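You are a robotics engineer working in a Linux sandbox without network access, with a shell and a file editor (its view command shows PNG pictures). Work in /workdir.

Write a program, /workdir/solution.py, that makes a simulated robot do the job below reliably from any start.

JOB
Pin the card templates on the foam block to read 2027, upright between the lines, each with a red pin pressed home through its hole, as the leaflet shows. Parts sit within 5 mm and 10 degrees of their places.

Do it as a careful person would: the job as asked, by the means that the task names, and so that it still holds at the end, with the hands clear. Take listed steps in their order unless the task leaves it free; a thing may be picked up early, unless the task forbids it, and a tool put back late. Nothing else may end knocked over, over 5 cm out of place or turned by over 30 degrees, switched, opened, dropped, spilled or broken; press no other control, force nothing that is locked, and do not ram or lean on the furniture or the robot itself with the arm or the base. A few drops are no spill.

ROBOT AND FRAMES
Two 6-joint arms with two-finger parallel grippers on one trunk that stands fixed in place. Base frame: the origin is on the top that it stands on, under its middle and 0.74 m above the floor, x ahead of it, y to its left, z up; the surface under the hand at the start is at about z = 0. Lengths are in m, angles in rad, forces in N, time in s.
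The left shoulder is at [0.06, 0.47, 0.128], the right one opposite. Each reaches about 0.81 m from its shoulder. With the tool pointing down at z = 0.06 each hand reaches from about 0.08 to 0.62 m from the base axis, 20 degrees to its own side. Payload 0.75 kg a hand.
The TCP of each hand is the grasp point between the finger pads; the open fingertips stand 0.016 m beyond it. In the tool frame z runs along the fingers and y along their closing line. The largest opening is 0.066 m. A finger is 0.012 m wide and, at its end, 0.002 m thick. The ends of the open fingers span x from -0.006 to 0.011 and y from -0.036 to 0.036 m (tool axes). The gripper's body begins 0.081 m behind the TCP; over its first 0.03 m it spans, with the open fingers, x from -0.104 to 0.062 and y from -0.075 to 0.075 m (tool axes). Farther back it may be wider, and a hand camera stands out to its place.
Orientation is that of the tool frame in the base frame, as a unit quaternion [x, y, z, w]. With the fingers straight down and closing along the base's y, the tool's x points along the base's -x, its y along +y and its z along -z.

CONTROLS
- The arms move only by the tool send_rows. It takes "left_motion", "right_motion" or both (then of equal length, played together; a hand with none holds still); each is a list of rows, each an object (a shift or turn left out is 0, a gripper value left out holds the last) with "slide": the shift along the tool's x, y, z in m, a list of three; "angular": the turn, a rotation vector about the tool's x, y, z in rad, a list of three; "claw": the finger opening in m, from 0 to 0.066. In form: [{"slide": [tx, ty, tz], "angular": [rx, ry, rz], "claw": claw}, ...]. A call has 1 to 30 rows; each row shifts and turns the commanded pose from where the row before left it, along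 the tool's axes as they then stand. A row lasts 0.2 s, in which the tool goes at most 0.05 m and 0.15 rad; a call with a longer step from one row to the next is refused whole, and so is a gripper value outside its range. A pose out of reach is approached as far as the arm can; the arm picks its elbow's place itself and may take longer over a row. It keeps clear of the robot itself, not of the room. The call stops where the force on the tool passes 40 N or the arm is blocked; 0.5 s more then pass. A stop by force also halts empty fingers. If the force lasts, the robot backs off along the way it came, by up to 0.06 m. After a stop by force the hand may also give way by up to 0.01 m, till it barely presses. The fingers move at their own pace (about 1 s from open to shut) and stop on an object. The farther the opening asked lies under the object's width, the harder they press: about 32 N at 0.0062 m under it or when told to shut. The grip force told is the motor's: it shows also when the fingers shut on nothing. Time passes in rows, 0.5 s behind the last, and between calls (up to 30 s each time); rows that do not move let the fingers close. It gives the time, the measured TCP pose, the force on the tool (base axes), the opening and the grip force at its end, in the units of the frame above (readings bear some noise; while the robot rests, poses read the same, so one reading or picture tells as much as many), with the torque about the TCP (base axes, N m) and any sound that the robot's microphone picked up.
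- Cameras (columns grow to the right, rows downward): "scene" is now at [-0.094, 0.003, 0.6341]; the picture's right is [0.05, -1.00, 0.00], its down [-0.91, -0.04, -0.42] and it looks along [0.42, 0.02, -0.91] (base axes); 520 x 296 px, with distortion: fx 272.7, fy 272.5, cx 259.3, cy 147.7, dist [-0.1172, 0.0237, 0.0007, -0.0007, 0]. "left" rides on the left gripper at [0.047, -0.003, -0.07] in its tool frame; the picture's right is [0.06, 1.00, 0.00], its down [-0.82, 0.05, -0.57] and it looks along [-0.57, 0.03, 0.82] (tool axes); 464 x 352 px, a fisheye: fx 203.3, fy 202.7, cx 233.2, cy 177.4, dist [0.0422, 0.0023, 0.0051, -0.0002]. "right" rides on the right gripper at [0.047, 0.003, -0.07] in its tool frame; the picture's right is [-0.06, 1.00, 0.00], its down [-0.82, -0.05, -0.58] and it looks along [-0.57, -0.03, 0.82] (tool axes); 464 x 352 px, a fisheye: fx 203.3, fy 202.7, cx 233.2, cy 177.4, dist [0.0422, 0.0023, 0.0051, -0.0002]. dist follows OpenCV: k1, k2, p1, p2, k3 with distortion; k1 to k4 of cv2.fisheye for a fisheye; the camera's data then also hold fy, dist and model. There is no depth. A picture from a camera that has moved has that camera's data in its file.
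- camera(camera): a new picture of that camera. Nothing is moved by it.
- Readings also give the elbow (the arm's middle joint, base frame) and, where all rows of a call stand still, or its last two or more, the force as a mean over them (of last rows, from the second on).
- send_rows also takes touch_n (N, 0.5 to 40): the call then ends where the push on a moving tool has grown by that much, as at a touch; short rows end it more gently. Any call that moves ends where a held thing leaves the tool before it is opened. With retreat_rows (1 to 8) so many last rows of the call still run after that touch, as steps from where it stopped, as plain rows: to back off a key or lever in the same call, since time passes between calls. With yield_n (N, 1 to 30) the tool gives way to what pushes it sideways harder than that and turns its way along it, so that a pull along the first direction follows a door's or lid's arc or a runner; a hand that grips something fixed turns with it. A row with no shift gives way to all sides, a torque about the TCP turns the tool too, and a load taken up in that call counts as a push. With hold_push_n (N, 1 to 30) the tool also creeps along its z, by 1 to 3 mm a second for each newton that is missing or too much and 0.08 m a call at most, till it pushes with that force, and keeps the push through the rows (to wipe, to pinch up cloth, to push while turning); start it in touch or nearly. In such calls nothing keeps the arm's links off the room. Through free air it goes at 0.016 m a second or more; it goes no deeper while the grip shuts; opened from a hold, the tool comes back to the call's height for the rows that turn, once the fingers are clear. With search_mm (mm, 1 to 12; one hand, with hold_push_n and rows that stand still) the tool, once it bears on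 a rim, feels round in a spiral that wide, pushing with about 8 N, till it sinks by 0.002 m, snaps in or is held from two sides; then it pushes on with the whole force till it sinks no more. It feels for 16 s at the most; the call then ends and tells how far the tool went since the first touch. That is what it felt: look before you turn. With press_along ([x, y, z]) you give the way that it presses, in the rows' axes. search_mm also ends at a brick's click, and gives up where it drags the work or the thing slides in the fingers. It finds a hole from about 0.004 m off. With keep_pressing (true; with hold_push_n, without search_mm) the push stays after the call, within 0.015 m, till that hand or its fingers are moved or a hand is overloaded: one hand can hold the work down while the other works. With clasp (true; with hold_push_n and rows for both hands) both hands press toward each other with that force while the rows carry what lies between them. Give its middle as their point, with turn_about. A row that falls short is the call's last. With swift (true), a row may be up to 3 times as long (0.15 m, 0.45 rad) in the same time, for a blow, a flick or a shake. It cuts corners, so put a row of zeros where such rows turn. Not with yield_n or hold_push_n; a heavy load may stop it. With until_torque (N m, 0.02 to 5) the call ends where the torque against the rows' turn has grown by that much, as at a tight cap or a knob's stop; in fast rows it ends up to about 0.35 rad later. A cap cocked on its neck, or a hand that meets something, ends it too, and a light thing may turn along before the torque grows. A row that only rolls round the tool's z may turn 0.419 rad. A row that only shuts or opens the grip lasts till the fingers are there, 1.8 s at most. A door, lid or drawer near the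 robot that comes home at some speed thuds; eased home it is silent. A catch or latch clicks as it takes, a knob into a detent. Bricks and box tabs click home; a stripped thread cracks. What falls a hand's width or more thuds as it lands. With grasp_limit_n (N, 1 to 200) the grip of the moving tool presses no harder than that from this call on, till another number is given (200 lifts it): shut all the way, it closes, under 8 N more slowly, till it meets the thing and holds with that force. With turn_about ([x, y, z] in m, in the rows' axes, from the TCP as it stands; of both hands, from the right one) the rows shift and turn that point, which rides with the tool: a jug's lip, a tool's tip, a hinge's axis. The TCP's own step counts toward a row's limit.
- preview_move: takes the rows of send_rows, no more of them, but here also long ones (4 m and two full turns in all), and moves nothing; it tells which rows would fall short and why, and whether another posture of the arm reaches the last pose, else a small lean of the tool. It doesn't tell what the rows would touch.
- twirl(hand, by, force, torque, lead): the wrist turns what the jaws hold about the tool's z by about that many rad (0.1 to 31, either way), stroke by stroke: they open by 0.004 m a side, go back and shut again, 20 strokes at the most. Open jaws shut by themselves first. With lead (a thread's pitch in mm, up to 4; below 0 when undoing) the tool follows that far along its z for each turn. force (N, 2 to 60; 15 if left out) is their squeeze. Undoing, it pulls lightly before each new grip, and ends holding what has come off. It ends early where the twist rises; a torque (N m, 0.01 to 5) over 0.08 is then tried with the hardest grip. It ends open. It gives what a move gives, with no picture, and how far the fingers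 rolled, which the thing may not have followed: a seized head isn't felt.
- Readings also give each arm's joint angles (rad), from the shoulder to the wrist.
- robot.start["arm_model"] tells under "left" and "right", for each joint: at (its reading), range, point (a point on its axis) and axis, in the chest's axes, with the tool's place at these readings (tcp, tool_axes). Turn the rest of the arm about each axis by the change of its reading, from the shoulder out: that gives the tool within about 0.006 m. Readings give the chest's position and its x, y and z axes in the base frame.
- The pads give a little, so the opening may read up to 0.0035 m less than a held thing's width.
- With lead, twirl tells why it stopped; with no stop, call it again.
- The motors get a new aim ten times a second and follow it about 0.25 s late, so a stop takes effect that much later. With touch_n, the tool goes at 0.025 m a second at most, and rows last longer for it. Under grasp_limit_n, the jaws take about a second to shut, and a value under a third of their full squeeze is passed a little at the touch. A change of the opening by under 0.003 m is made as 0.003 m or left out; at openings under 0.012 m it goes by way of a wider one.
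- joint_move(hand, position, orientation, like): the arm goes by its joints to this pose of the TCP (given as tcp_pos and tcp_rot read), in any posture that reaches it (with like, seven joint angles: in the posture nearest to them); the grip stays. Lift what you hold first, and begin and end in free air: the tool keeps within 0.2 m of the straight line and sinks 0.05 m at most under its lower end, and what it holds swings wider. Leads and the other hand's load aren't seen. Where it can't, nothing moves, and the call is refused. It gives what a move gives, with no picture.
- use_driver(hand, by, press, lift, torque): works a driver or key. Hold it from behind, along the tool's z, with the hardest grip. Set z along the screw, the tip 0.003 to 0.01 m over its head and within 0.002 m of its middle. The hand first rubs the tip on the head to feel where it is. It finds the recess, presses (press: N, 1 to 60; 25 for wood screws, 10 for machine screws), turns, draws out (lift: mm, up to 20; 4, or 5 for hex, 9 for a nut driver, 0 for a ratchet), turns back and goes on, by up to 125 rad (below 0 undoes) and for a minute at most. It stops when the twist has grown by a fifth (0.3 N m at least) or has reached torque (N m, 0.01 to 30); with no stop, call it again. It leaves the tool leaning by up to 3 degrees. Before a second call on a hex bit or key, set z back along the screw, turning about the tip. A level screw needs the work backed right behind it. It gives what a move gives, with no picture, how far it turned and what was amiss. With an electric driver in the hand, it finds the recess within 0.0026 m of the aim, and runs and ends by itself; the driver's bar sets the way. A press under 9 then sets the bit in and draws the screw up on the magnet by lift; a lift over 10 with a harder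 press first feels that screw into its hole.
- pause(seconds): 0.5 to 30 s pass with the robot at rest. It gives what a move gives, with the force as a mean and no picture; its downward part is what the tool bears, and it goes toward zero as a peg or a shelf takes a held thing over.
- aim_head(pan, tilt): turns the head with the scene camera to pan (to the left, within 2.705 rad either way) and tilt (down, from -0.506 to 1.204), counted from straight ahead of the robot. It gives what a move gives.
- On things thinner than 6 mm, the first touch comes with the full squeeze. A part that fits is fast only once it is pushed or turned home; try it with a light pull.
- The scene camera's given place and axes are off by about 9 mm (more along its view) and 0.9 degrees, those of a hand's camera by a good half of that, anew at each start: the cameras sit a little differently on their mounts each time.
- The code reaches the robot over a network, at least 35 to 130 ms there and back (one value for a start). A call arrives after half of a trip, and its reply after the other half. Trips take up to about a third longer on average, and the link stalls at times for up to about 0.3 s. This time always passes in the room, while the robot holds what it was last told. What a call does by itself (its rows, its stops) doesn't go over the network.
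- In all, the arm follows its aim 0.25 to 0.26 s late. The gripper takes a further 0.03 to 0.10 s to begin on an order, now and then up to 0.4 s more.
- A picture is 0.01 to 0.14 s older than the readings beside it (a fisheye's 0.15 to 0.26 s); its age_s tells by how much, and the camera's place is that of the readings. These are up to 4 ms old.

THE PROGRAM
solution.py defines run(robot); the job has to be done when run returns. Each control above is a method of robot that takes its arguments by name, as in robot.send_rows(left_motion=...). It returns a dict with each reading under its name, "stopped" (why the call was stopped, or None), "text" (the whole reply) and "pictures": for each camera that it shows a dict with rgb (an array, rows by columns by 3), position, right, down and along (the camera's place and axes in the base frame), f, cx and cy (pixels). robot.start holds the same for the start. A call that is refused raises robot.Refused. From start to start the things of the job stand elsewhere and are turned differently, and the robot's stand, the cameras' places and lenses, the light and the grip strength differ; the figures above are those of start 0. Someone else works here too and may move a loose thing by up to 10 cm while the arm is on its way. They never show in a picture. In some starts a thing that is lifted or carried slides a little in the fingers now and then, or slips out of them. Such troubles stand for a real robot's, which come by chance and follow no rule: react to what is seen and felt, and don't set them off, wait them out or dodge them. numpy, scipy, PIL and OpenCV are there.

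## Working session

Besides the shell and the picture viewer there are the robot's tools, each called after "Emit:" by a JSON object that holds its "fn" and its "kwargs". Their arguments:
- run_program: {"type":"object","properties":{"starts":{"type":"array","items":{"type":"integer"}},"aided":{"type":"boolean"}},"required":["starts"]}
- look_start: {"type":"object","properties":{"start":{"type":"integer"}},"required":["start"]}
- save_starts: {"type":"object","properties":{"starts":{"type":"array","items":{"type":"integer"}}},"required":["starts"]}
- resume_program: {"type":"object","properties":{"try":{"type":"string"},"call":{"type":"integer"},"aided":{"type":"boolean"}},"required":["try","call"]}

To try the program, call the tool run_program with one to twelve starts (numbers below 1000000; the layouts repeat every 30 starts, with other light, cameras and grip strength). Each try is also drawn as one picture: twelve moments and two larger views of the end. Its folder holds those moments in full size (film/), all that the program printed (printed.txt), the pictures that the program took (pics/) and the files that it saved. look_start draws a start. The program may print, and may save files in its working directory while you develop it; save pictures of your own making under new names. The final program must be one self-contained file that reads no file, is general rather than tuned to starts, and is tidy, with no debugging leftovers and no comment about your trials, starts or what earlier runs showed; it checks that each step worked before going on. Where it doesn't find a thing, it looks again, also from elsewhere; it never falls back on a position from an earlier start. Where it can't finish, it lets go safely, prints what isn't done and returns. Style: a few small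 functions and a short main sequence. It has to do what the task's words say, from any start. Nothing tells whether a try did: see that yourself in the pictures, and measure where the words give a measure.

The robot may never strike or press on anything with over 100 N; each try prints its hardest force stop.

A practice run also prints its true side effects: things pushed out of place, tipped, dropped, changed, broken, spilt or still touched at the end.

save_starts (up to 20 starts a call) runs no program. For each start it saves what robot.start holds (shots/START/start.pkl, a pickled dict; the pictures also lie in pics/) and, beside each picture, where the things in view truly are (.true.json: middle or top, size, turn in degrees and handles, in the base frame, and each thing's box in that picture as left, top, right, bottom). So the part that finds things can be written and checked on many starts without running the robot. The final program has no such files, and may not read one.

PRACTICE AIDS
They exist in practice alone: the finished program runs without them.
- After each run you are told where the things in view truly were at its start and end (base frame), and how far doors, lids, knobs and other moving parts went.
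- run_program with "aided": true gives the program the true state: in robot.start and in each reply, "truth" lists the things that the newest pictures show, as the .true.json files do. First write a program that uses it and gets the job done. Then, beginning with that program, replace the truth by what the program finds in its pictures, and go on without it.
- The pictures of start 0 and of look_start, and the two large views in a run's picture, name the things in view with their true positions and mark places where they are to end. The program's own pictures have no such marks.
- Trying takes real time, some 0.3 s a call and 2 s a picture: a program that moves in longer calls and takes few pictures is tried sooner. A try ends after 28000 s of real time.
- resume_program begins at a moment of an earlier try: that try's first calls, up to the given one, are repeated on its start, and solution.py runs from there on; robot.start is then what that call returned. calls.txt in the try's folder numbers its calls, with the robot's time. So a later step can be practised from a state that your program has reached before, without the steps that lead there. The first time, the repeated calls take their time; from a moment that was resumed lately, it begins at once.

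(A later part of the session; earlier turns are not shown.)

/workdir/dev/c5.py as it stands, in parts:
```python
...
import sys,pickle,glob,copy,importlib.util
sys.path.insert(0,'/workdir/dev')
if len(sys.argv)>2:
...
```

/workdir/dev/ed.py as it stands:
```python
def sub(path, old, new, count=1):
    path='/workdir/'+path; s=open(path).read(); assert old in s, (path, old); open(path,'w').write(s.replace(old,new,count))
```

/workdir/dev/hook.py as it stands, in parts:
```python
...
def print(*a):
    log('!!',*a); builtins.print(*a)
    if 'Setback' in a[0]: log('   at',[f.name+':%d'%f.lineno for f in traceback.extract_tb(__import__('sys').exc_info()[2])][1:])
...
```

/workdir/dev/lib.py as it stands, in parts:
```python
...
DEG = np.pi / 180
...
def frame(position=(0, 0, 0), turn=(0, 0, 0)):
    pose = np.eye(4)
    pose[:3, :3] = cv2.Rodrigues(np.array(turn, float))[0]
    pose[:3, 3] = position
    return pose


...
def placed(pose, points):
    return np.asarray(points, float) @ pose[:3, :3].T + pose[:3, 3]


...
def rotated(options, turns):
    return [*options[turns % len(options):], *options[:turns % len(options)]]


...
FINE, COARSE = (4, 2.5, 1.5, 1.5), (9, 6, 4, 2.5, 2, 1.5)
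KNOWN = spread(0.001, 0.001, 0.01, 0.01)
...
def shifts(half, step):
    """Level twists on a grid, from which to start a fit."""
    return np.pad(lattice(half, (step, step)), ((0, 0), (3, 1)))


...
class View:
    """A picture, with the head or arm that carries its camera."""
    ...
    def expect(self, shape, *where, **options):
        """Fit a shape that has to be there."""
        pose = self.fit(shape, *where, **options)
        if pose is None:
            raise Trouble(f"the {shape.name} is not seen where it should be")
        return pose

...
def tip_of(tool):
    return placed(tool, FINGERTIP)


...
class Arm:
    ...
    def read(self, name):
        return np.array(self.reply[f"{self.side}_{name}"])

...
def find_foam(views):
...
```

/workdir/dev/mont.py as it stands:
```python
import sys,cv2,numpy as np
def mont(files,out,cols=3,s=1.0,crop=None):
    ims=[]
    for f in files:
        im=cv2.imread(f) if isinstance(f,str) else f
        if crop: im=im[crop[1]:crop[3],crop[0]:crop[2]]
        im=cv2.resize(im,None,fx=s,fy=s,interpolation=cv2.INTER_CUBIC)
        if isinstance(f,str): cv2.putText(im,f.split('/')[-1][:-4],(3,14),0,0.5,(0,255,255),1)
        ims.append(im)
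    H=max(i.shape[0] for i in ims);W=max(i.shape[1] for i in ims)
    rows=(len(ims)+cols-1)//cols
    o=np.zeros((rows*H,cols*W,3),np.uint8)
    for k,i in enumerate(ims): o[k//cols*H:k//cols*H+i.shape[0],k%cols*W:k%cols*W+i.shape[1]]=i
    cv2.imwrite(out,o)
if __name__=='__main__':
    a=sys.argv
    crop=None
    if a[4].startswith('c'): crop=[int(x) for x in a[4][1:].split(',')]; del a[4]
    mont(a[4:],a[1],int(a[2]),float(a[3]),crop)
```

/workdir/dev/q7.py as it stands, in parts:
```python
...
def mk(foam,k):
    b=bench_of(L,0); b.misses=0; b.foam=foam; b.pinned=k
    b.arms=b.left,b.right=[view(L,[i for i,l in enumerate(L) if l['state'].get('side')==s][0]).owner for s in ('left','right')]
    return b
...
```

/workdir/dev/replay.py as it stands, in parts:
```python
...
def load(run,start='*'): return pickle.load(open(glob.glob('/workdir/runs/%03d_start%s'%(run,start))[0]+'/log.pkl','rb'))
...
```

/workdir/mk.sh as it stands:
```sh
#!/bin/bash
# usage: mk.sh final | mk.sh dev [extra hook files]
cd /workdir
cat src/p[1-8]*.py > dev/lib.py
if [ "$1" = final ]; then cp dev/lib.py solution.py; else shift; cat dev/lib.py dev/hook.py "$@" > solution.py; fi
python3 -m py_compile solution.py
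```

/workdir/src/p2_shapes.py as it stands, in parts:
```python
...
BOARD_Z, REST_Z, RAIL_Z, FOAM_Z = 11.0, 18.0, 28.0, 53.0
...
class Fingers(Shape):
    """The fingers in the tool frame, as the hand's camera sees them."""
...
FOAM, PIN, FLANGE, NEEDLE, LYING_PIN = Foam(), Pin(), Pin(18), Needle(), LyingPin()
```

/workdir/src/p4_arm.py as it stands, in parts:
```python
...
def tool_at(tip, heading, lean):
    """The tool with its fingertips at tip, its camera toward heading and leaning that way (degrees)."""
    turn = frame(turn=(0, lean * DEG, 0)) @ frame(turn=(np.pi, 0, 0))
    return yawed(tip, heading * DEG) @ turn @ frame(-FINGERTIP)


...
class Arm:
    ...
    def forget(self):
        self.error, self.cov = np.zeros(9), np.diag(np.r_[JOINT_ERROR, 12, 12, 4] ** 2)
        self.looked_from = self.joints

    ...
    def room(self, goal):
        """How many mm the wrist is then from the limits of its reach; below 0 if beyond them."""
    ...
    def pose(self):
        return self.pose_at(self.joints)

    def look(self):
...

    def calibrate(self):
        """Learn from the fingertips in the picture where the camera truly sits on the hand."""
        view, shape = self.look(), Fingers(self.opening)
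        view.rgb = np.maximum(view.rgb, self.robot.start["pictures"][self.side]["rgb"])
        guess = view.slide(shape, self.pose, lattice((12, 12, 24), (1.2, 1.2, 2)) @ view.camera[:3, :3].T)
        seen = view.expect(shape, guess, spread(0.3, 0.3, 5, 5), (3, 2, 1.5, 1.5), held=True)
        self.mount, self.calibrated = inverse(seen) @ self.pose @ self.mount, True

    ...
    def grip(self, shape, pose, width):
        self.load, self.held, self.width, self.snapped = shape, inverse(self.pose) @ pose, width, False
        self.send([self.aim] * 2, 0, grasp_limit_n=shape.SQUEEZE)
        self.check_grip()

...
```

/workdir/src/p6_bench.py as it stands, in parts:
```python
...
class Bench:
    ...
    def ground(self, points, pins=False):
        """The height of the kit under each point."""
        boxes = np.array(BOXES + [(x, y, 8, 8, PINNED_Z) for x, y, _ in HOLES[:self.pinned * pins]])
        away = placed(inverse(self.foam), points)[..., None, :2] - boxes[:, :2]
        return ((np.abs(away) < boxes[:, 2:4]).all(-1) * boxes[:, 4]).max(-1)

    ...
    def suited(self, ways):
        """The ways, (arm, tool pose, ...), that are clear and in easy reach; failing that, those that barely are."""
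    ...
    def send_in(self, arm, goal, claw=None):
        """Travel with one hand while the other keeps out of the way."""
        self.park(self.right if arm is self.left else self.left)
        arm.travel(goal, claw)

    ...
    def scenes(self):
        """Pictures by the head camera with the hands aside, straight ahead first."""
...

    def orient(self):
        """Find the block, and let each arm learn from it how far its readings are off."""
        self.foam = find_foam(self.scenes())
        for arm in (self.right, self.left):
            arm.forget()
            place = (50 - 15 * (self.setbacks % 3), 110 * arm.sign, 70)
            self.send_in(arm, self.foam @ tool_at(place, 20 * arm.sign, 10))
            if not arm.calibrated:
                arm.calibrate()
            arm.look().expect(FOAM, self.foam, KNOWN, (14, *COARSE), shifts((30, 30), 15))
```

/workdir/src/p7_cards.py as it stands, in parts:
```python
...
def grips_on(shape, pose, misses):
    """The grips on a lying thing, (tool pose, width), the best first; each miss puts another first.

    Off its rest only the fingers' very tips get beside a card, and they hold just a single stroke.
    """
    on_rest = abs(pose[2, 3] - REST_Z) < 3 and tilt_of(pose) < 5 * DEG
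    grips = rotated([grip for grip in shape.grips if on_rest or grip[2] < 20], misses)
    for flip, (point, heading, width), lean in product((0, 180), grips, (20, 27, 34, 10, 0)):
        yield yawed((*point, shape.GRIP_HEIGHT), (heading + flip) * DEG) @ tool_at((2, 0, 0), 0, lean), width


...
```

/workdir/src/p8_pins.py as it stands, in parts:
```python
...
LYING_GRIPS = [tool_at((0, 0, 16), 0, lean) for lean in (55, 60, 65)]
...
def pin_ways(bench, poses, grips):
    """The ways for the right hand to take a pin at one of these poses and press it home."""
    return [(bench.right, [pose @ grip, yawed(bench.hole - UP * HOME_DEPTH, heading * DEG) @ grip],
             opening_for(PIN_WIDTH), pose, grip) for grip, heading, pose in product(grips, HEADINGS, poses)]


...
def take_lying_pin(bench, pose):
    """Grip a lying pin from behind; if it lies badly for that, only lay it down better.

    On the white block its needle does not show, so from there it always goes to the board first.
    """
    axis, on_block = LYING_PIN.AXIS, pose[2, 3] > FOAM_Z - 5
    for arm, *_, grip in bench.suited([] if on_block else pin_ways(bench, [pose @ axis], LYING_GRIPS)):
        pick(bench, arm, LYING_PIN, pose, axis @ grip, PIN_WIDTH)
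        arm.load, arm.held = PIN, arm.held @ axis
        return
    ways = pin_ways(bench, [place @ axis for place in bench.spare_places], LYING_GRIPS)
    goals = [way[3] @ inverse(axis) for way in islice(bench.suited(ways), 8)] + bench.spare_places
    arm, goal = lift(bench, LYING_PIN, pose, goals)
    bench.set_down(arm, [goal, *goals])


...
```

```bash
cd /workdir; for f in runs/0*/log.txt; do n=$(grep -c "left the tool" $f); [ $n -gt 0 ] && { echo "== $f"; grep -v "^    v" $f | grep -m2 -B5 -A4 "#.*left the tool" | cut -c1-210; }; done 2>/dev/null | head -120; echo; grep -c "place tilt" runs/02[2-6]*/log.txt | awk -F: '{s+=$2} END {print s}'; grep -h "inhand" runs/02[2-6]*/log.txt | wc -l
```

```text
== runs/022_start10/log.txt
  choice (14, 90, 34, -8) 18
  miss (0.1 1.4 -0.9 | 0.1 -0.8 -0.8) [1.1 0.3 0.9]
  grip 13.100000000000001 8.7
  inhand shift (0.7 -1.1 0.4 | -3.2 1.2 0.6) 13.100000000000001
  rise 3.114915280616316
  #245 stopped in row 5 (left hand): the held thing left the tool; the commanded pose is now the measured one
  v92 7 m=0.03 NONE (238.1 -200.0 60.9 | 0.6 0.1 0.6) cam [0. 0. 0.] [0. 0. 0.]
 FAILED Trouble('card lost')
  #247 stopped in row 1 (left hand): the held thing left the tool; the commanded pose is now the measured one
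     true two [ 231 -133   54] -89 0; nought [230 -69  54] -92 0; two [232  -6  54] -89 0; seven [ 236 -193   54] -93 0; pin [ 224 -132   56] -102 0; pin [252 -69  56] -103 0; pin [224  -6  56] -101 0
     true two [ 231 -133   54] -89 0; nought [230 -69  54] -92 0; two [232  -6  54] -89 0; seven [ 236 -193   54] -93 0; pin [ 224 -132   56] -102 0; pin [252 -69  56] -103 0; pin [224  -6  56] -101 0
cpu 5 views 93
== runs/024_start11/log.txt
     true two [132  44  54] -89 0; nought [131 -21  54] -88 0; two [130 -82  54] -90 0; seven [245 208  19] -90 0; block [131 -51  32] -90 0
  pick left 7 w 14 h-26 l0 call 359
  miss [ 0.6 -0.4  2.2] F [ 0.7 -0.4 11.6]
  grip 13.6 9.1
  set_down left 7 (100.0 0.0 -42.0 | 0.0 0.0 0.0) call 373
  #376 stopped in row 8 (left hand): the held thing left the tool; the commanded pose is now the measured one
!! Setback at digit 4: stopped in row 8 (left hand): the held thing left the tool; the commanded pose is now the measured one.
   at ['g:1236', 'lay_card:975', 'g:1236', 'set_down:809', 'travel:620', 'drive:598', 'send:1226', 'send:589']
SLOT 3 call 386 t 590
  found card (128.2 146.2 -42.1 | -0.0 0.0 -2.0)
== runs/026_start24/log.txt
  pick left 2 w 44 h0 l20 call 379
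  miss [0.5 1.2 0. ] F [0.5 0.8 1.1]
  grip 43.0 9.6
  inhand shift (1.3 0.9 0.7 | 0.3 -0.1 1.5) 43.0
  place tilt 0 h-1 l20 call 393
  #395 stopped in row 2 (left hand): the held thing left the tool; the commanded pose is now the measured one
!! Setback at digit 3: stopped in row 2 (left hand): the held thing left the tool; the commanded pose is now the measured one.
   at ['g:1315', 'lay_card:1027', 'g:1315', 'place_card:996', 'travel:644', 'drive:1376', 'drive:624', 'send:1305', 'send:615']
SLOT 2 call 405 t 597
  found card (-7.0 279.2 -38.6 | 10.6 -6.7 -150.1)
== runs/026_start28/log.txt
SLOT 2 call 270 t 385
  found card (35.8 49.3 1.5 | -0.0 0.0 -24.6)
     true two [131 144  54] -90 0; nought [131  80  54] -87 0; two [166  97  55] -115 4; seven [245 308  19] -90 0; block [130  50  32] -90 0
  pick left 2 w 14 h65 l26 call 276
  miss [ 0.8 -0.2  1. ] F [ 0.4 -1.1  3.1]
  #287 stopped in row 2 (left hand): the held thing left the tool; the commanded pose is now the measured one
!! Setback at digit 3: stopped in row 2 (left hand): the held thing left the tool; the commanded pose is now the measured one.
   at ['g:1315', 'lay_card:1022', 'lift:931', 'g:1315', 'pick:906', 'g:1315', 'grip:670', 'send:1305', 'send:615']
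SLOT 2 call 298 t 430
!! Setback at digit 3: no loose 2 is in sight.

112
102
```

```bash
cd /workdir; grep -h "fell short\|out of reach" runs/026_start16/log.txt | grep "#" | cut -c1-190 | head -12; python3 - <<'E'
import sys; sys.path.insert(0,'dev')
from replay import *
S=pickle.load(open('runs/026_start16/sends.pkl','rb'))
for s in S:
    if 322<=s['n']<=336 and s['side']=='right':
        p=s['pose']; print(s['n'],s['side'],'tip',tip_of(p).round(),'wrist',placed(p,[0,0,-200]).round(),'F',s['F'],(s['joints']/DEG).round(1),(s['aim']/DEG).round(1))
# largest waist readings reached without complaint
R=[]
for f in glob.glob('runs/02[3-6]*/sends.pkl'):
    for s in pickle.load(open(f,'rb')):
        if s['aim'][0]>75*DEG: R.append((round(s['aim'][0]/DEG,1),f[5:16],s['n'],s['side'],(s['aim']/DEG).round().tolist(),placed(s['pose'],[0,0,-200]).round().tolist()))
R.sort(reverse=True); seen=set()
for r in R:
    if (r[1],r[3]) not in seen: seen.add((r[1],r[3])); print(r)
E
```

```text
  #328 right hand out of reach, approached as far as the arm can: row 3 (row 3: the arm would meet the robot's body; short by 0.005 m and 0.017 rad)
  #329 right hand out of reach, approached as far as the arm can: row 2 (row 2: the arm would meet the robot's body; short by 0.012 m and 0.0 rad)
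  #330 right hand out of reach, approached as far as the arm can: row 3 (row 3: the arm would meet the robot's body; short by 0.007 m and 0.0 rad)
  #353 right hand out of reach, approached as far as the arm can: row 6 (row 6: the arm would meet the robot's body; short by 0.008 m and 0.035 rad)
  #354 right hand out of reach, approached as far as the arm can: row 1 (row 1: the arm would meet the robot's body; short by 0.011 m and 0.017 rad)
  #380 right hand out of reach, approached as far as the arm can: row 2 (row 2: the arm would meet the robot's body; short by 0.005 m and 0.0 rad)
  #381 right hand out of reach, approached as far as the arm can: row 1 (row 1: the arm would meet the robot's body; short by 0.016 m and 0.017 rad)
322 right tip [ 225. -182.   74.] wrist [ 285. -204.  281.] F [0.3 1.1 2.5] [  48.6    5.2  113.9   19.3   72.4 -120.7] [  48.2    5.7  114.7   19.5   72.2 -120.8]
324 right tip [ 224. -185.   98.] wrist [ 288. -209.  304.] F [-0.6 -0.3 -2.9] [  48.     2.7  111.8   19.3   77.  -120.1] [  48.2    2.2  111.4   19.    77.1 -119.1]
325 right tip [ 234. -180.  107.] wrist [ 131. -177.  298.] F [ 1.6  2.8 -0.3] [ 75.3  -5.1 122.5 -30.2  61.9 -71.5] [ 75.8  -5.3 123.1 -30.2  61.8 -70.9]
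326 right tip [ 228. -183.   60.] wrist [ 134. -151.  252.] F [-0.7 -5.1 -0.4] [ 76.1   4.  121.6 -29.6  63.  -71.2] [ 76.7   4.8 121.2 -29.3  63.3 -71.1]
328 right tip [ 231. -184.   48.] wrist [ 138. -152.  241.] F [0.4 1.1 1.4] [ 76.4   5.  122.2 -30.5  61.1 -70.9] [ 77.4   6.3 123.9 -31.3  59.3 -69.8]
329 right tip [ 231. -188.   56.] wrist [ 137. -152.  249.] F [ 0.5 -0.6 -3.5] [ 76.4   4.1 121.7 -30.1  63.2 -72.1] [ 76.4   0.1 118.5 -28.6  67.9 -75.1]
330 right tip [ 231. -186.   96.] wrist [ 136. -153.  287.] F [ 1.3 -0.2 -3.9] [ 76.6  -0.1 118.3 -29.   69.3 -75.4] [ 76.4  -0.7 117.7 -28.4  70.1 -76.3]
331 right tip [ 249. -337.  173.] wrist [ 238. -344.  389.] F [0.8 2.1 0. ] [  34.7  -26.1  122.9    0.1   84.4 -148.2] [  35.   -25.7  122.9   -1.3   85.1 -147.1]
334 right tip [ 171. -105.  119.] wrist [ 195. -108.  334.] F [-1.7 -6.  -0.9] [ 69.6   7.6  98.6   8.9  75.5 -93.8] [ 69.7   8.4  98.4   8.9  75.4 -92.9]
336 right tip [ 250. -337.  173.] wrist [ 241. -344.  389.] F [2.4 2.6 1.5] [  33.7  -25.5  123.3    0.8   84.1 -147. ] [  34.   -25.2  123.6   -0.8   84.4 -146.1]
(np.float64(78.0), '023_start11', 205, 'left', [78.0, 49.0, 49.0, 13.0, 86.0, -104.0], [203.0, -88.0, 268.0])
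(np.float64(77.4), '026_start16', 328, 'right', [77.0, 6.0, 124.0, -31.0, 59.0, -70.0], [138.0, -152.0, 241.0])
(np.float64(76.8), '024_start11', 267, 'left', [77.0, 15.0, 88.0, 9.0, 77.0, -86.0], [160.0, 57.0, 333.0])
(np.float64(76.6), '026_start24', 490, 'left', [77.0, 14.0, 100.0, 6.0, 49.0, -14.0], [169.0, 81.0, 280.0])
(np.float64(76.6), '026_start23', 188, 'right', [77.0, 43.0, 55.0, 30.0, 63.0, -69.0], [205.0, 50.0, 263.0])
(np.float64(76.2), '025_start19', 566, 'right', [76.0, 41.0, 56.0, 6.0, 119.0, 4.0], [186.0, 59.0, 275.0])
(np.float64(75.7), '025_start18', 498, 'left', [76.0, 25.0, 75.0, 12.0, 68.0, -18.0], [183.0, 5.0, 311.0])
(np.float64(75.7), '023_start30', 291, 'left', [76.0, 21.0, 86.0, 24.0, 40.0, -21.0], [185.0, 38.0, 282.0])
(np.float64(75.4), '024_start10', 383, 'left', [75.0, 51.0, 33.0, -1.0, 61.0, -17.0], [219.0, -85.0, 292.0])
(np.float64(75.3), '025_start20', 107, 'right', [75.0, 37.0, 62.0, 28.0, 70.0, -78.0], [212.0, 27.0, 277.0])
(np.float64(75.2), '026_start16', 315, 'left', [75.0, 29.0, 71.0, 21.0, 80.0, -86.0], [188.0, -3.0, 300.0])
(np.float64(75.2), '025_start22', 433, 'left', [75.0, 32.0, 63.0, 2.0, 67.0, -20.0], [202.0, -27.0, 311.0])
(np.float64(75.2), '025_start19', 640, 'left', [75.0, 33.0, 62.0, 15.0, 74.0, -20.0], [199.0, -26.0, 306.0])
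(np.float64(75.2), '024_start9/', 124, 'right', [75.0, 42.0, 53.0, 33.0, 66.0, -63.0], [208.0, 59.0, 266.0])
(np.float64(75.1), '026_start15', 521, 'left', [75.0, 33.0, 64.0, 4.0, 64.0, -13.0], [198.0, -27.0, 307.0])
(np.float64(75.1), '025_start21', 469, 'right', [75.0, 26.0, 78.0, -7.0, 94.0, 162.0], [192.0, -11.0, 303.0])
```

```bash
cd /workdir; cat > /tmp/e4.py <<'E'
import sys; sys.path.insert(0,'/workdir/dev')
from ed import sub
P='src/p4_arm.py'
sub(P,'''    def calibrate(self):
        """Learn from the fingertips in the picture where the camera truly sits on the hand."""
        view, shape = self.look(), Fingers(self.opening)
        view.rgb = np.maximum(view.rgb, self.robot.start["pictures"][self.side]["rgb"])
''','''    def calibrate(self, views):
        """Learn where the camera truly sits on the hand, from the fingertips against the brightest ground."""
        view, shape = views[-1], Fingers(self.opening)
        view.rgb = np.max([other.rgb for other in views], 0)
''')
P='src/p6_bench.py'
sub(P,'''            arm.forget()
            place = (50 - 15 * (self.setbacks % 3), 110 * arm.sign, 70)
            self.send_in(arm, self.foam @ tool_at(place, 20 * arm.sign, 10))
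            if not arm.calibrated:
                arm.calibrate()
            arm.look().expect''','''            arm.forget()
            places, views = [(25, 70), (50 - 15 * (self.setbacks % 3), 110)], []
            for x, y in places[arm.calibrated:]:
                self.send_in(arm, self.foam @ tool_at((x, y * arm.sign, 70), 20 * arm.sign, 10))
                views.append(arm.look())
            if not arm.calibrated:
                arm.calibrate([View(self.robot.start["pictures"][arm.side], arm), *views])
            arm.look().expect''')
P='src/p7_cards.py'
sub(P,'''    grips = rotated([grip for grip in shape.grips if on_rest or grip[2] < 20], misses)
    for flip, (point, heading, width), lean in product((0, 180), grips, (20, 27, 34, 10, 0)):
''','''    grips = rotated([grip for grip in shape.grips if on_rest or grip[2] < 20], misses)
    flips = rotated((0, 180), misses // len(grips))
    for flip, (point, heading, width), lean in product(flips, grips, (20, 27, 34, 10, 0)):
''')
P='src/p8_pins.py'
sub(P,'''    axis, on_block = LYING_PIN.AXIS, pose[2, 3] > FOAM_Z - 5
    for arm, *_, grip in bench.suited([] if on_block else pin_ways(bench, [pose @ axis], LYING_GRIPS)):
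''','''    axis, direct = LYING_PIN.AXIS, pose[2, 3] < FOAM_Z - 5 and not bench.misses
    for arm, *_, grip in bench.suited(pin_ways(bench, [pose @ axis], LYING_GRIPS) if direct else []):
''')
E
python3 /tmp/e4.py; ./mk.sh dev; cd dev; python3 - <<'E'
from q7 import *
for c in [(131,0),(131,50),(131,-50),(181,0),(231,-100),(231,100)]:
    b=mk(frame((*c,53)),0)
    print(c,[[int(a.room(b.foam@tool_at((x,y*a.sign,70),20*a.sign,10))) for x,y in ((25,70),(35,70),(45,70),(50,110),(20,110))] for a in b.arms])
E
python3 mont.py ../v/a.png 4 0.4 ../runs/026_start{15,16,24,26}/v001.jpg ../runs/026_start{15,16,24,26}/v003.jpg
```

```text
(131, 0) [[28, 38, 48, 62, 32], [28, 38, 47, 62, 32]]
(131, 50) [[40, 50, 59, 74, 44], [16, 26, 36, 50, 21]]
(131, -50) [[16, 26, 36, 50, 21], [40, 49, 59, 74, 44]]
(181, 0) [[77, 87, 97, 112, 82], [77, 87, 97, 112, 82]]
(231, -100) [[22, 18, 14, 44, 57], [153, 163, 167, 170, 159]]
(231, 100) [[153, 164, 167, 170, 159], [22, 18, 14, 45, 57]]
```

View /workdir/v/a.png

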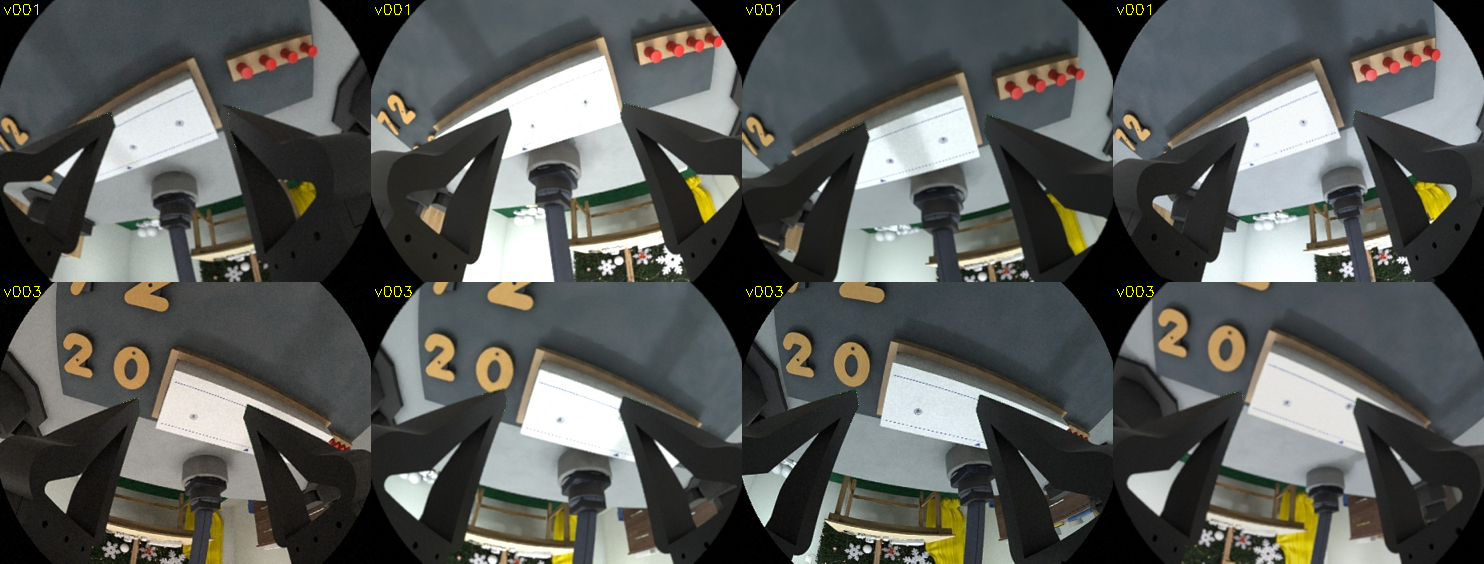

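```bash
cd /workdir/dev; python3 - <<'E'
from q7 import *
B=[mk(frame((*c,53)),0) for c in [(121,0),(121,-60),(245,110)]]
for x,y,z,h,l in [(50,110,70,20,10),(50,65,70,20,10),(50,70,50,20,10),(50,80,50,30,15),(55,80,50,35,15),(60,85,50,40,20),(60,90,50,45,20),(55,90,50,45,10)]:
    a=B[0].right; t=tool_at((x,-y,z),-h,l); cam=placed(t,a.mount[:3,3]); out=[]
    for s in (1,-1):
        p=placed(t,[4,33*s,16]); out.append((p+(p-cam)*(-p[2])/(p-cam)[2])[:2].round())
    print((x,y,z,h,l),out,[int(b.right.room(b.foam@t)) for b in B])
E
```

```text
(50, 110, 70, 20, 10) [array([ -26., -147.]), array([ 18., -27.])] [52, 66, 30]
(50, 65, 70, 20, 10) [array([ -26., -102.]), array([18., 18.])] [41, 55, -100]
(50, 70, 50, 20, 10) [array([  -9., -105.]), array([29., -1.])] [42, 57, 4]
(50, 80, 50, 30, 15) [array([ -22., -101.]), array([35., -3.])] [62, 76, 18]
(55, 80, 50, 35, 15) [array([-18., -95.]), array([47., -2.])] [65, 80, 20]
(60, 85, 50, 40, 20) [array([-23., -89.]), array([53.,  1.])] [87, 101, 29]
(60, 90, 50, 45, 20) [array([-23., -87.]), array([61., -3.])] [85, 100, 39]
(55, 90, 50, 45, 10) [array([-13., -97.]), array([ 65., -19.])] [48, 62, 30]
```

```bash
cd /workdir; cat > /tmp/e5.py <<'E'
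import sys; sys.path.insert(0,'/workdir/dev')
from ed import sub
P='src/p6_bench.py'
sub(P,'''            places, views = [(25, 70), (50 - 15 * (self.setbacks % 3), 110)], []
            for x, y in places[arm.calibrated:]:
                self.send_in(arm, self.foam @ tool_at((x, y * arm.sign, 70), 20 * arm.sign, 10))
                views.append(arm.look())
            if not arm.calibrated:
                arm.calibrate([View(self.robot.start["pictures"][arm.side], arm), *views])
            arm.look().expect''','''            post = self.foam @ tool_at((50 - 15 * (self.setbacks % 3), 110 * arm.sign, 70), 20 * arm.sign, 10)
            if not arm.calibrated:
                arm.calibrate([self.foam @ tool_at((55, 80 * arm.sign, 50), 35 * arm.sign, 15), post], self.send_in)
            self.send_in(arm, post)
            arm.look().expect''')
E
python3 - <<'E'
import re
p='/workdir/src/p6_bench.py'; s=open(p).read()
i=s.index('    def orient(self):')
s=s[:i]+'''    def calibrate(self, arm, posts):
        """Show the hand's camera its fingertips against the white block, from each of these poses."""
        views = [View(self.robot.start["pictures"][arm.side], arm)]
        for post in posts:
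            self.send_in(arm, post)
            views.append(arm.look())
        arm.calibrate(views)

    def orient(self):
        """Find the block, and let each arm learn from it how far its readings are off."""
        self.foam = find_foam(self.scenes())
        for arm in (self.right, self.left):
            arm.forget()
            post = self.foam @ tool_at((50 - 15 * (self.setbacks % 3), 110 * arm.sign, 70), 20 * arm.sign, 10)
            if arm.calibrated:
                self.send_in(arm, post)
            else:
                self.calibrate(arm, [self.foam @ tool_at((55, 80 * arm.sign, 50), 35 * arm.sign, 15), post])
            arm.look().expect(FOAM, self.foam, KNOWN, (14, *COARSE), shifts((30, 30), 15))
'''
open(p,'w').write(s)
E
./mk.sh dev
```

```text
(no output)
```

Emit:
{"fn": "run_program", "kwargs": {"starts": [15,24,29,31,32,33,34,35,36,37,38,39], "aided": true}}

```text
start 15: the program ran to its end; ended at 547 s after 381 calls; force stops 0; side effects: none; picture: runs/027_start15/film.png
truly, at the start (base frame, m): punched card two middle [0.295, 0.182, 0.019], turned -90.0 degrees; punched card nought middle [0.191, 0.182, 0.019], turned -90.0 degrees; punched card two middle [0.191, 0.258, 0.019], turned -90.0 degrees; punched card seven middle [0.295, 0.258, 0.019], turned -90.0 degrees; red push pin middle [0.203, -0.186, 0.029], turned -90.0 degrees; red push pin middle [0.203, -0.214, 0.029], turned -90.0 degrees; red push pin middle [0.203, -0.242, 0.029], turned -90.0 degrees; red push pin middle [0.203, -0.27, 0.029], turned -90.0 degrees; template leaflet middle [0.509, -0.053, 0.133], turned -86.0 degrees; template work board middle [0.243, 0.0, 0.014], turned -90.0 degrees; ruled foam block middle [0.181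, 0.0, 0.032], turned -90.0 degrees
truly, at the end (base frame, m): punched card two middle [0.18, 0.093, 0.054], turned -90.0 degrees; punched card nought middle [0.18, 0.03, 0.054], turned -89.0 degrees; punched card two middle [0.18, -0.033, 0.054], turned -90.0 degrees; punched card seven middle [0.18, -0.096, 0.054], turned -88.0 degrees; red push pin middle [0.18, -0.1, 0.056], turned -81.0 degrees; red push pin middle [0.174, -0.032, 0.056], turned -108.0 degrees; red push pin middle [0.202, 0.031, 0.056], turned -110.0 degrees; red push pin middle [0.174, 0.094, 0.056], turned -110.0 degrees; ruled foam block middle [0.18, -0.001, 0.032], turned -90.0 degrees; template work board middle [0.243, 0.0, 0.014], turned -90.0 degrees; template leaflet middle [0.509, -0.053, 0.133], turned -86.0 degrees
Setback at digit 4: something is in the right hand's way.
All four digits are pinned.

start 24: the program ran to its end; ended at 480 s after 348 calls; force stops 0; side effects: none; picture: runs/027_start24/film.png
truly, at the start (base frame, m): punched card two middle [0.245, 0.232, 0.019], turned -90.0 degrees; punched card nought middle [0.141, 0.232, 0.019], turned -90.0 degrees; punched card two middle [0.141, 0.308, 0.019], turned -90.0 degrees; punched card seven middle [0.245, 0.308, 0.019], turned -90.0 degrees; red push pin middle [0.153, -0.136, 0.029], turned -90.0 degrees; red push pin middle [0.153, -0.164, 0.029], turned -90.0 degrees; red push pin middle [0.153, -0.192, 0.029], turned -90.0 degrees; red push pin middle [0.153, -0.22, 0.029], turned -90.0 degrees; template leaflet middle [0.471, 0.048, 0.133], turned -91.0 degrees; template work board middle [0.193, 0.05, 0.014], turned -90.0 degrees; ruled foam block middle [0.131, 0.05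, 0.032], turned -90.0 degrees; snowflake leaflet middle [0.469, -0.874, 0.213], turned -90.0 degrees
truly, at the end (base frame, m): punched card two middle [0.131, 0.144, 0.054], turned -89.0 degrees; punched card nought middle [0.131, 0.08, 0.054], turned -88.0 degrees; punched card two middle [0.131, 0.019, 0.054], turned -89.0 degrees; punched card seven middle [0.132, -0.044, 0.054], turned -87.0 degrees; red push pin middle [0.131, -0.049, 0.056], turned -102.0 degrees; red push pin middle [0.125, 0.019, 0.056], turned -101.0 degrees; red push pin middle [0.153, 0.082, 0.056], turned -101.0 degrees; red push pin middle [0.125, 0.145, 0.056], turned -116.0 degrees; ruled foam block middle [0.131, 0.05, 0.032], turned -90.0 degrees; template work board middle [0.193, 0.05, 0.014], turned -90.0 degrees; template leaflet middle [0.471, 0.048, 0.133], turned -91.0 degrees
All four digits are pinned.

start 29: the program ran to its end; ended at 540 s after 379 calls; force stops 0; side effects: none; picture: runs/027_start29/film.png
truly, at the start (base frame, m): punched card two middle [0.345, 0.232, 0.019], turned -90.0 degrees; punched card nought middle [0.241, 0.232, 0.019], turned -90.0 degrees; punched card two middle [0.241, 0.308, 0.019], turned -90.0 degrees; punched card seven middle [0.345, 0.308, 0.019], turned -90.0 degrees; red push pin middle [0.253, -0.136, 0.029], turned -90.0 degrees; red push pin middle [0.253, -0.164, 0.029], turned -90.0 degrees; red push pin middle [0.253, -0.192, 0.029], turned -90.0 degrees; red push pin middle [0.253, -0.22, 0.029], turned -90.0 degrees; ruled foam block middle [0.231, 0.05, 0.032], turned -90.0 degrees; template work board middle [0.293, 0.05, 0.014], turned -90.0 degrees; template leaflet middle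 [0.573, -0.053, 0.133], turned -90.0 degrees
truly, at the end (base frame, m): punched card two middle [0.231, 0.143, 0.054], turned -89.0 degrees; punched card nought middle [0.231, 0.079, 0.054], turned -89.0 degrees; punched card two middle [0.23, 0.018, 0.054], turned -90.0 degrees; punched card seven middle [0.23, -0.044, 0.054], turned -89.0 degrees; red push pin middle [0.23, -0.05, 0.056], turned -126.0 degrees; red push pin middle [0.224, 0.018, 0.056], turned -104.0 degrees; red push pin middle [0.252, 0.081, 0.056], turned -122.0 degrees; red push pin middle [0.224, 0.144, 0.056], turned -151.0 degrees; ruled foam block middle [0.23, 0.049, 0.032], turned -90.0 degrees; template work board middle [0.293, 0.05, 0.014], turned -90.0 degrees; template leaflet middle [0.573, -0.053, 0.133], turned -90.0 degrees
All four digits are pinned.

start 31: the program ran to its end; ended at 635 s after 427 calls; force stops 0; side effects: none; picture: runs/027_start31/film.png
truly, at the start (base frame, m): punched card two middle [0.245, 0.182, 0.019], turned -90.0 degrees; punched card nought middle [0.141, 0.182, 0.019], turned -90.0 degrees; punched card two middle [0.141, 0.258, 0.019], turned -90.0 degrees; punched card seven middle [0.245, 0.258, 0.019], turned -90.0 degrees; red push pin middle [0.153, -0.186, 0.029], turned -90.0 degrees; red push pin middle [0.153, -0.214, 0.029], turned -90.0 degrees; red push pin middle [0.153, -0.242, 0.029], turned -90.0 degrees; red push pin middle [0.153, -0.27, 0.029], turned -90.0 degrees; template leaflet middle [0.465, 0.002, 0.133], turned -93.0 degrees; template work board middle [0.193, 0.0, 0.014], turned -90.0 degrees; ruled foam block middle [0.131, 0.0, 0.032], turned -90.0 degrees
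truly, at the end (base frame, m): punched card two middle [0.131, 0.094, 0.054], turned -90.0 degrees; punched card nought middle [0.131, 0.03, 0.054], turned -88.0 degrees; punched card two middle [0.13, -0.033, 0.054], turned -90.0 degrees; punched card seven middle [0.131, -0.095, 0.054], turned -90.0 degrees; red push pin middle [0.131, -0.1, 0.056], turned -101.0 degrees; red push pin middle [0.125, -0.032, 0.056], turned -101.0 degrees; red push pin middle [0.153, 0.031, 0.056], turned -101.0 degrees; red push pin middle [0.125, 0.094, 0.056], turned -112.0 degrees; ruled foam block middle [0.131, -0.001, 0.032], turned -90.0 degrees; template work board middle [0.193, 0.0, 0.014], turned -90.0 degrees; template leaflet middle [0.465, 0.002, 0.133], turned -93.0 degrees
Setback at digit 4: no hand can get to the 7.
Setback at digit 4: stopped in row 3 (right hand): the held thing left the tool; the commanded pose is now the measured one.
All four digits are pinned.

start 32: the program ran to its end; ended at 671 s after 441 calls; force stops 0; side effects: none; picture: runs/027_start32/film.png
truly, at the start (base frame, m): punched card two middle [0.345, 0.082, 0.019], turned -90.0 degrees; punched card nought middle [0.241, 0.082, 0.019], turned -90.0 degrees; punched card two middle [0.241, 0.158, 0.019], turned -90.0 degrees; punched card seven middle [0.345, 0.158, 0.019], turned -90.0 degrees; red push pin middle [0.253, -0.286, 0.029], turned -90.0 degrees; red push pin middle [0.253, -0.314, 0.029], turned -90.0 degrees; red push pin middle [0.253, -0.342, 0.029], turned -90.0 degrees; red push pin middle [0.253, -0.37, 0.029], turned -90.0 degrees; ruled foam block middle [0.231, -0.1, 0.032], turned -90.0 degrees; template work board middle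 [0.293, -0.1, 0.014], turned -90.0 degrees; template leaflet middle [0.553, -0.076, 0.133], turned -93.0 degrees
truly, at the end (base frame, m): punched card two middle [0.231, -0.006, 0.054], turned -90.0 degrees; punched card nought middle [0.231, -0.067, 0.054], turned -91.0 degrees; punched card two middle [0.23, -0.131, 0.054], turned -89.0 degrees; punched card seven middle [0.231, -0.194, 0.054], turned -86.0 degrees; red push pin middle [0.23, -0.199, 0.056], turned -106.0 degrees; red push pin middle [0.224, -0.131, 0.056], turned -101.0 degrees; red push pin middle [0.252, -0.068, 0.056], turned -102.0 degrees; red push pin middle [0.224, -0.005, 0.056], turned -119.0 degrees; ruled foam block middle [0.23, -0.099, 0.032], turned -90.0 degrees; template work board middle [0.293, -0.1, 0.014], turned -90.0 degrees; template leaflet middle [0.553, -0.076, 0.133], turned -93.0 degrees
Setback at digit 4: the pin is not seen where it should be.
All four digits are pinned.

start 33: the program ran to its end; ended at 541 s after 380 calls; force stops 0; side effects: none; picture: runs/027_start33/film.png
truly, at the start (base frame, m): punched card two middle [0.245, 0.182, 0.019], turned -90.0 degrees; punched card nought middle [0.141, 0.182, 0.019], turned -90.0 degrees; punched card two middle [0.141, 0.258, 0.019], turned -90.0 degrees; punched card seven middle [0.245, 0.258, 0.019], turned -90.0 degrees; red push pin middle [0.153, -0.186, 0.029], turned -90.0 degrees; red push pin middle [0.153, -0.214, 0.029], turned -90.0 degrees; red push pin middle [0.153, -0.242, 0.029], turned -90.0 degrees; red push pin middle [0.153, -0.27, 0.029], turned -90.0 degrees; template leaflet middle [0.456, -0.03, 0.133], turned -94.0 degrees; template work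 board middle [0.193, 0.0, 0.014], turned -90.0 degrees; ruled foam block middle [0.131, 0.0, 0.032], turned -90.0 degrees
truly, at the end (base frame, m): punched card two middle [0.131, 0.094, 0.054], turned -89.0 degrees; punched card nought middle [0.131, 0.03, 0.054], turned -88.0 degrees; punched card two middle [0.132, -0.032, 0.054], turned -89.0 degrees; punched card seven middle [0.132, -0.094, 0.054], turned -91.0 degrees; red push pin middle [0.132, -0.099, 0.056], turned -101.0 degrees; red push pin middle [0.126, -0.031, 0.056], turned -101.0 degrees; red push pin middle [0.154, 0.032, 0.056], turned -101.0 degrees; red push pin middle [0.126, 0.095, 0.056], turned -102.0 degrees; template work board middle [0.193, 0.0, 0.014], turned -90.0 degrees; ruled foam block middle [0.132, 0.0, 0.032], turned -90.0 degrees; template leaflet middle [0.456, -0.03, 0.133], turned -94.0 degrees
All four digits are pinned.

start 34: the program ran to its end; ended at 517 s after 349 calls; force stops 0; side effects: none; picture: runs/027_start34/film.png
truly, at the start (base frame, m): punched card two middle [0.245, 0.182, 0.019], turned -90.0 degrees; punched card nought middle [0.141, 0.182, 0.019], turned -90.0 degrees; punched card two middle [0.141, 0.258, 0.019], turned -90.0 degrees; punched card seven middle [0.245, 0.258, 0.019], turned -90.0 degrees; red push pin middle [0.153, -0.186, 0.029], turned -90.0 degrees; red push pin middle [0.153, -0.214, 0.029], turned -90.0 degrees; red push pin middle [0.153, -0.242, 0.029], turned -90.0 degrees; red push pin middle [0.153, -0.27, 0.029], turned -90.0 degrees; template leaflet middle [0.445, 0.068, 0.133], turned -91.0 degrees; template work board middle [0.193, 0.0, 0.014], turned -90.0 degrees; ruled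 foam block middle [0.131, 0.0, 0.032], turned -90.0 degrees
truly, at the end (base frame, m): punched card two middle [0.131, 0.093, 0.054], turned -90.0 degrees; punched card nought middle [0.131, 0.031, 0.054], turned -88.0 degrees; punched card two middle [0.13, -0.033, 0.054], turned -90.0 degrees; punched card seven middle [0.13, -0.094, 0.054], turned -89.0 degrees; red push pin middle [0.131, -0.1, 0.056], turned -100.0 degrees; red push pin middle [0.125, -0.032, 0.056], turned -101.0 degrees; red push pin middle [0.152, 0.031, 0.056], turned -101.0 degrees; red push pin middle [0.124, 0.094, 0.056], turned -101.0 degrees; template leaflet middle [0.445, 0.068, 0.133], turned -91.0 degrees; ruled foam block middle [0.131, -0.001, 0.032], turned -90.0 degrees; template work board middle [0.193, 0.0, 0.014], turned -90.0 degrees
All four digits are pinned.

start 35: the program ran to its end; ended at 516 s after 352 calls; force stops 0; side effects: none; picture: runs/027_start35/film.png
truly, at the start (base frame, m): punched card two middle [0.245, 0.182, 0.019], turned -90.0 degrees; punched card nought middle [0.141, 0.182, 0.019], turned -90.0 degrees; punched card two middle [0.141, 0.258, 0.019], turned -90.0 degrees; punched card seven middle [0.245, 0.258, 0.019], turned -90.0 degrees; red push pin middle [0.153, -0.186, 0.029], turned -90.0 degrees; red push pin middle [0.153, -0.214, 0.029], turned -90.0 degrees; red push pin middle [0.153, -0.242, 0.029], turned -90.0 degrees; red push pin middle [0.153, -0.27, 0.029], turned -90.0 degrees; template leaflet middle [0.479, 0.043, 0.133], turned -90.0 degrees; template work board middle [0.193, 0.0, 0.014], turned -90.0 degrees; ruled foam block middle [0.131, 0.0, 0.032], turned -90.0 degrees
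truly, at the end (base frame, m): punched card two middle [0.13, 0.095, 0.054], turned -89.0 degrees; punched card nought middle [0.13, 0.031, 0.054], turned -88.0 degrees; punched card two middle [0.13, -0.032, 0.054], turned -92.0 degrees; punched card seven middle [0.13, -0.094, 0.054], turned -86.0 degrees; red push pin middle [0.131, -0.099, 0.056], turned -102.0 degrees; red push pin middle [0.125, -0.031, 0.056], turned -102.0 degrees; red push pin middle [0.153, 0.032, 0.056], turned -99.0 degrees; red push pin middle [0.125, 0.095, 0.056], turned -87.0 degrees; template work board middle [0.193, 0.0, 0.014], turned -90.0 degrees; ruled foam block middle [0.131, 0.0, 0.032], turned -90.0 degrees; template leaflet middle [0.479, 0.043, 0.133], turned -90.0 degrees
All four digits are pinned.

start 36: the program ran to its end; ended at 486 s after 352 calls; force stops 0; side effects: none; picture: runs/027_start36/film.png
truly, at the start (base frame, m): punched card two middle [0.295, 0.232, 0.019], turned -90.0 degrees; punched card nought middle [0.191, 0.232, 0.019], turned -90.0 degrees; punched card two middle [0.191, 0.308, 0.019], turned -90.0 degrees; punched card seven middle [0.295, 0.308, 0.019], turned -90.0 degrees; red push pin middle [0.203, -0.136, 0.029], turned -90.0 degrees; red push pin middle [0.203, -0.164, 0.029], turned -90.0 degrees; red push pin middle [0.203, -0.192, 0.029], turned -90.0 degrees; red push pin middle [0.203, -0.22, 0.029], turned -90.0 degrees; template leaflet middle [0.53, 0.021, 0.133], turned -91.0 degrees; template work board middle [0.243, 0.05, 0.014], turned -90.0 degrees; ruled foam block middle [0.181, 0.05, 0.032], turned -90.0 degrees
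truly, at the end (base frame, m): punched card two middle [0.182, 0.144, 0.054], turned -90.0 degrees; punched card nought middle [0.181, 0.08, 0.054], turned -88.0 degrees; punched card two middle [0.181, 0.018, 0.054], turned -90.0 degrees; punched card seven middle [0.18, -0.044, 0.054], turned -90.0 degrees; red push pin middle [0.181, -0.049, 0.056], turned -101.0 degrees; red push pin middle [0.175, 0.019, 0.056], turned -101.0 degrees; red push pin middle [0.203, 0.082, 0.056], turned -104.0 degrees; red push pin middle [0.175, 0.145, 0.056], turned -136.0 degrees; ruled foam block middle [0.181, 0.05, 0.032], turned -90.0 degrees; template work board middle [0.243, 0.05, 0.014], turned -90.0 degrees; template leaflet middle [0.53, 0.021, 0.133], turned -91.0 degrees
All four digits are pinned.

start 37: the program ran to its end; ended at 513 s after 350 calls; force stops 0; side effects: none; picture: runs/027_start37/film.png
truly, at the start (base frame, m): punched card two middle [0.245, 0.182, 0.019], turned -90.0 degrees; punched card nought middle [0.141, 0.182, 0.019], turned -90.0 degrees; punched card two middle [0.141, 0.258, 0.019], turned -90.0 degrees; punched card seven middle [0.245, 0.258, 0.019], turned -90.0 degrees; red push pin middle [0.153, -0.186, 0.029], turned -90.0 degrees; red push pin middle [0.153, -0.214, 0.029], turned -90.0 degrees; red push pin middle [0.153, -0.242, 0.029], turned -90.0 degrees; red push pin middle [0.153, -0.27, 0.029], turned -90.0 degrees; template leaflet middle [0.455, -0.032, 0.133], turned -87.0 degrees; template work board middle [0.193, 0.0, 0.014], turned -90.0 degrees; ruled foam block middle [0.131, 0.0, 0.032], turned -90.0 degrees
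truly, at the end (base frame, m): punched card two middle [0.13, 0.094, 0.054], turned -90.0 degrees; punched card nought middle [0.131, 0.031, 0.054], turned -88.0 degrees; punched card two middle [0.13, -0.032, 0.054], turned -87.0 degrees; punched card seven middle [0.13, -0.094, 0.054], turned -87.0 degrees; red push pin middle [0.131, -0.1, 0.056], turned -105.0 degrees; red push pin middle [0.125, -0.032, 0.056], turned -103.0 degrees; red push pin middle [0.153, 0.031, 0.056], turned -101.0 degrees; red push pin middle [0.125, 0.094, 0.056], turned -108.0 degrees; ruled foam block middle [0.131, -0.001, 0.032], turned -90.0 degrees; template work board middle [0.193, 0.0, 0.014], turned -90.0 degrees; template leaflet middle [0.455, -0.032, 0.133], turned -87.0 degrees
All four digits are pinned.

start 38: the program ran to its end; ended at 579 s after 385 calls; force stops 0; side effects: none; picture: runs/027_start38/film.png
truly, at the start (base frame, m): punched card two middle [0.245, 0.132, 0.019], turned -90.0 degrees; punched card nought middle [0.141, 0.132, 0.019], turned -90.0 degrees; punched card two middle [0.141, 0.208, 0.019], turned -90.0 degrees; punched card seven middle [0.245, 0.208, 0.019], turned -90.0 degrees; red push pin middle [0.153, -0.236, 0.029], turned -90.0 degrees; red push pin middle [0.153, -0.264, 0.029], turned -90.0 degrees; red push pin middle [0.153, -0.292, 0.029], turned -90.0 degrees; red push pin middle [0.153, -0.32, 0.029], turned -90.0 degrees; template leaflet middle [0.474, -0.048, 0.133], turned -93.0 degrees; template work board middle [0.193, -0.05, 0.014], turned -90.0 degrees; ruled foam block middle [0.131, -0.05, 0.032], turned -90.0 degrees
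truly, at the end (base frame, m): punched card two middle [0.132, 0.045, 0.054], turned -90.0 degrees; punched card nought middle [0.13, -0.018, 0.054], turned -90.0 degrees; punched card two middle [0.132, -0.08, 0.054], turned -90.0 degrees; punched card seven middle [0.131, -0.144, 0.054], turned -90.0 degrees; red push pin middle [0.131, -0.149, 0.056], turned -101.0 degrees; red push pin middle [0.125, -0.081, 0.056], turned -103.0 degrees; red push pin middle [0.153, -0.018, 0.056], turned -101.0 degrees; red push pin middle [0.125, 0.045, 0.056], turned -102.0 degrees; template work board middle [0.193, -0.05, 0.014], turned -90.0 degrees; ruled foam block middle [0.131, -0.05, 0.032], turned -90.0 degrees; template leaflet middle [0.474, -0.048, 0.133], turned -93.0 degrees
All four digits are pinned.

start 39: the program ran to its end; ended at 484 s after 346 calls; force stops 0; side effects: none; picture: runs/027_start39/film.png
truly, at the start (base frame, m): punched card two middle [0.245, 0.232, 0.019], turned -90.0 degrees; punched card nought middle [0.141, 0.232, 0.019], turned -90.0 degrees; punched card two middle [0.141, 0.308, 0.019], turned -90.0 degrees; punched card seven middle [0.245, 0.308, 0.019], turned -90.0 degrees; red push pin middle [0.153, -0.136, 0.029], turned -90.0 degrees; red push pin middle [0.153, -0.164, 0.029], turned -90.0 degrees; red push pin middle [0.153, -0.192, 0.029], turned -90.0 degrees; red push pin middle [0.153, -0.22, 0.029], turned -90.0 degrees; template leaflet middle [0.451, 0.013, 0.133], turned -91.0 degrees; template work board middle [0.193, 0.05, 0.014], turned -90.0 degrees; ruled foam block middle [0.131, 0.05, 0.032], turned -90.0 degrees
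truly, at the end (base frame, m): punched card two middle [0.132, 0.143, 0.054], turned -89.0 degrees; punched card nought middle [0.13, 0.079, 0.054], turned -89.0 degrees; punched card two middle [0.13, 0.017, 0.054], turned -89.0 degrees; punched card seven middle [0.131, -0.044, 0.054], turned -88.0 degrees; red push pin middle [0.131, -0.05, 0.056], turned -101.0 degrees; red push pin middle [0.125, 0.018, 0.056], turned -100.0 degrees; red push pin middle [0.153, 0.081, 0.056], turned -105.0 degrees; red push pin middle [0.125, 0.144, 0.056], turned -119.0 degrees; ruled foam block middle [0.131, 0.049, 0.032], turned -90.0 degrees; template work board middle [0.193, 0.05, 0.014], turned -90.0 degrees; template leaflet middle [0.451, 0.013, 0.133], turned -91.0 degrees
All four digits are pinned.
```

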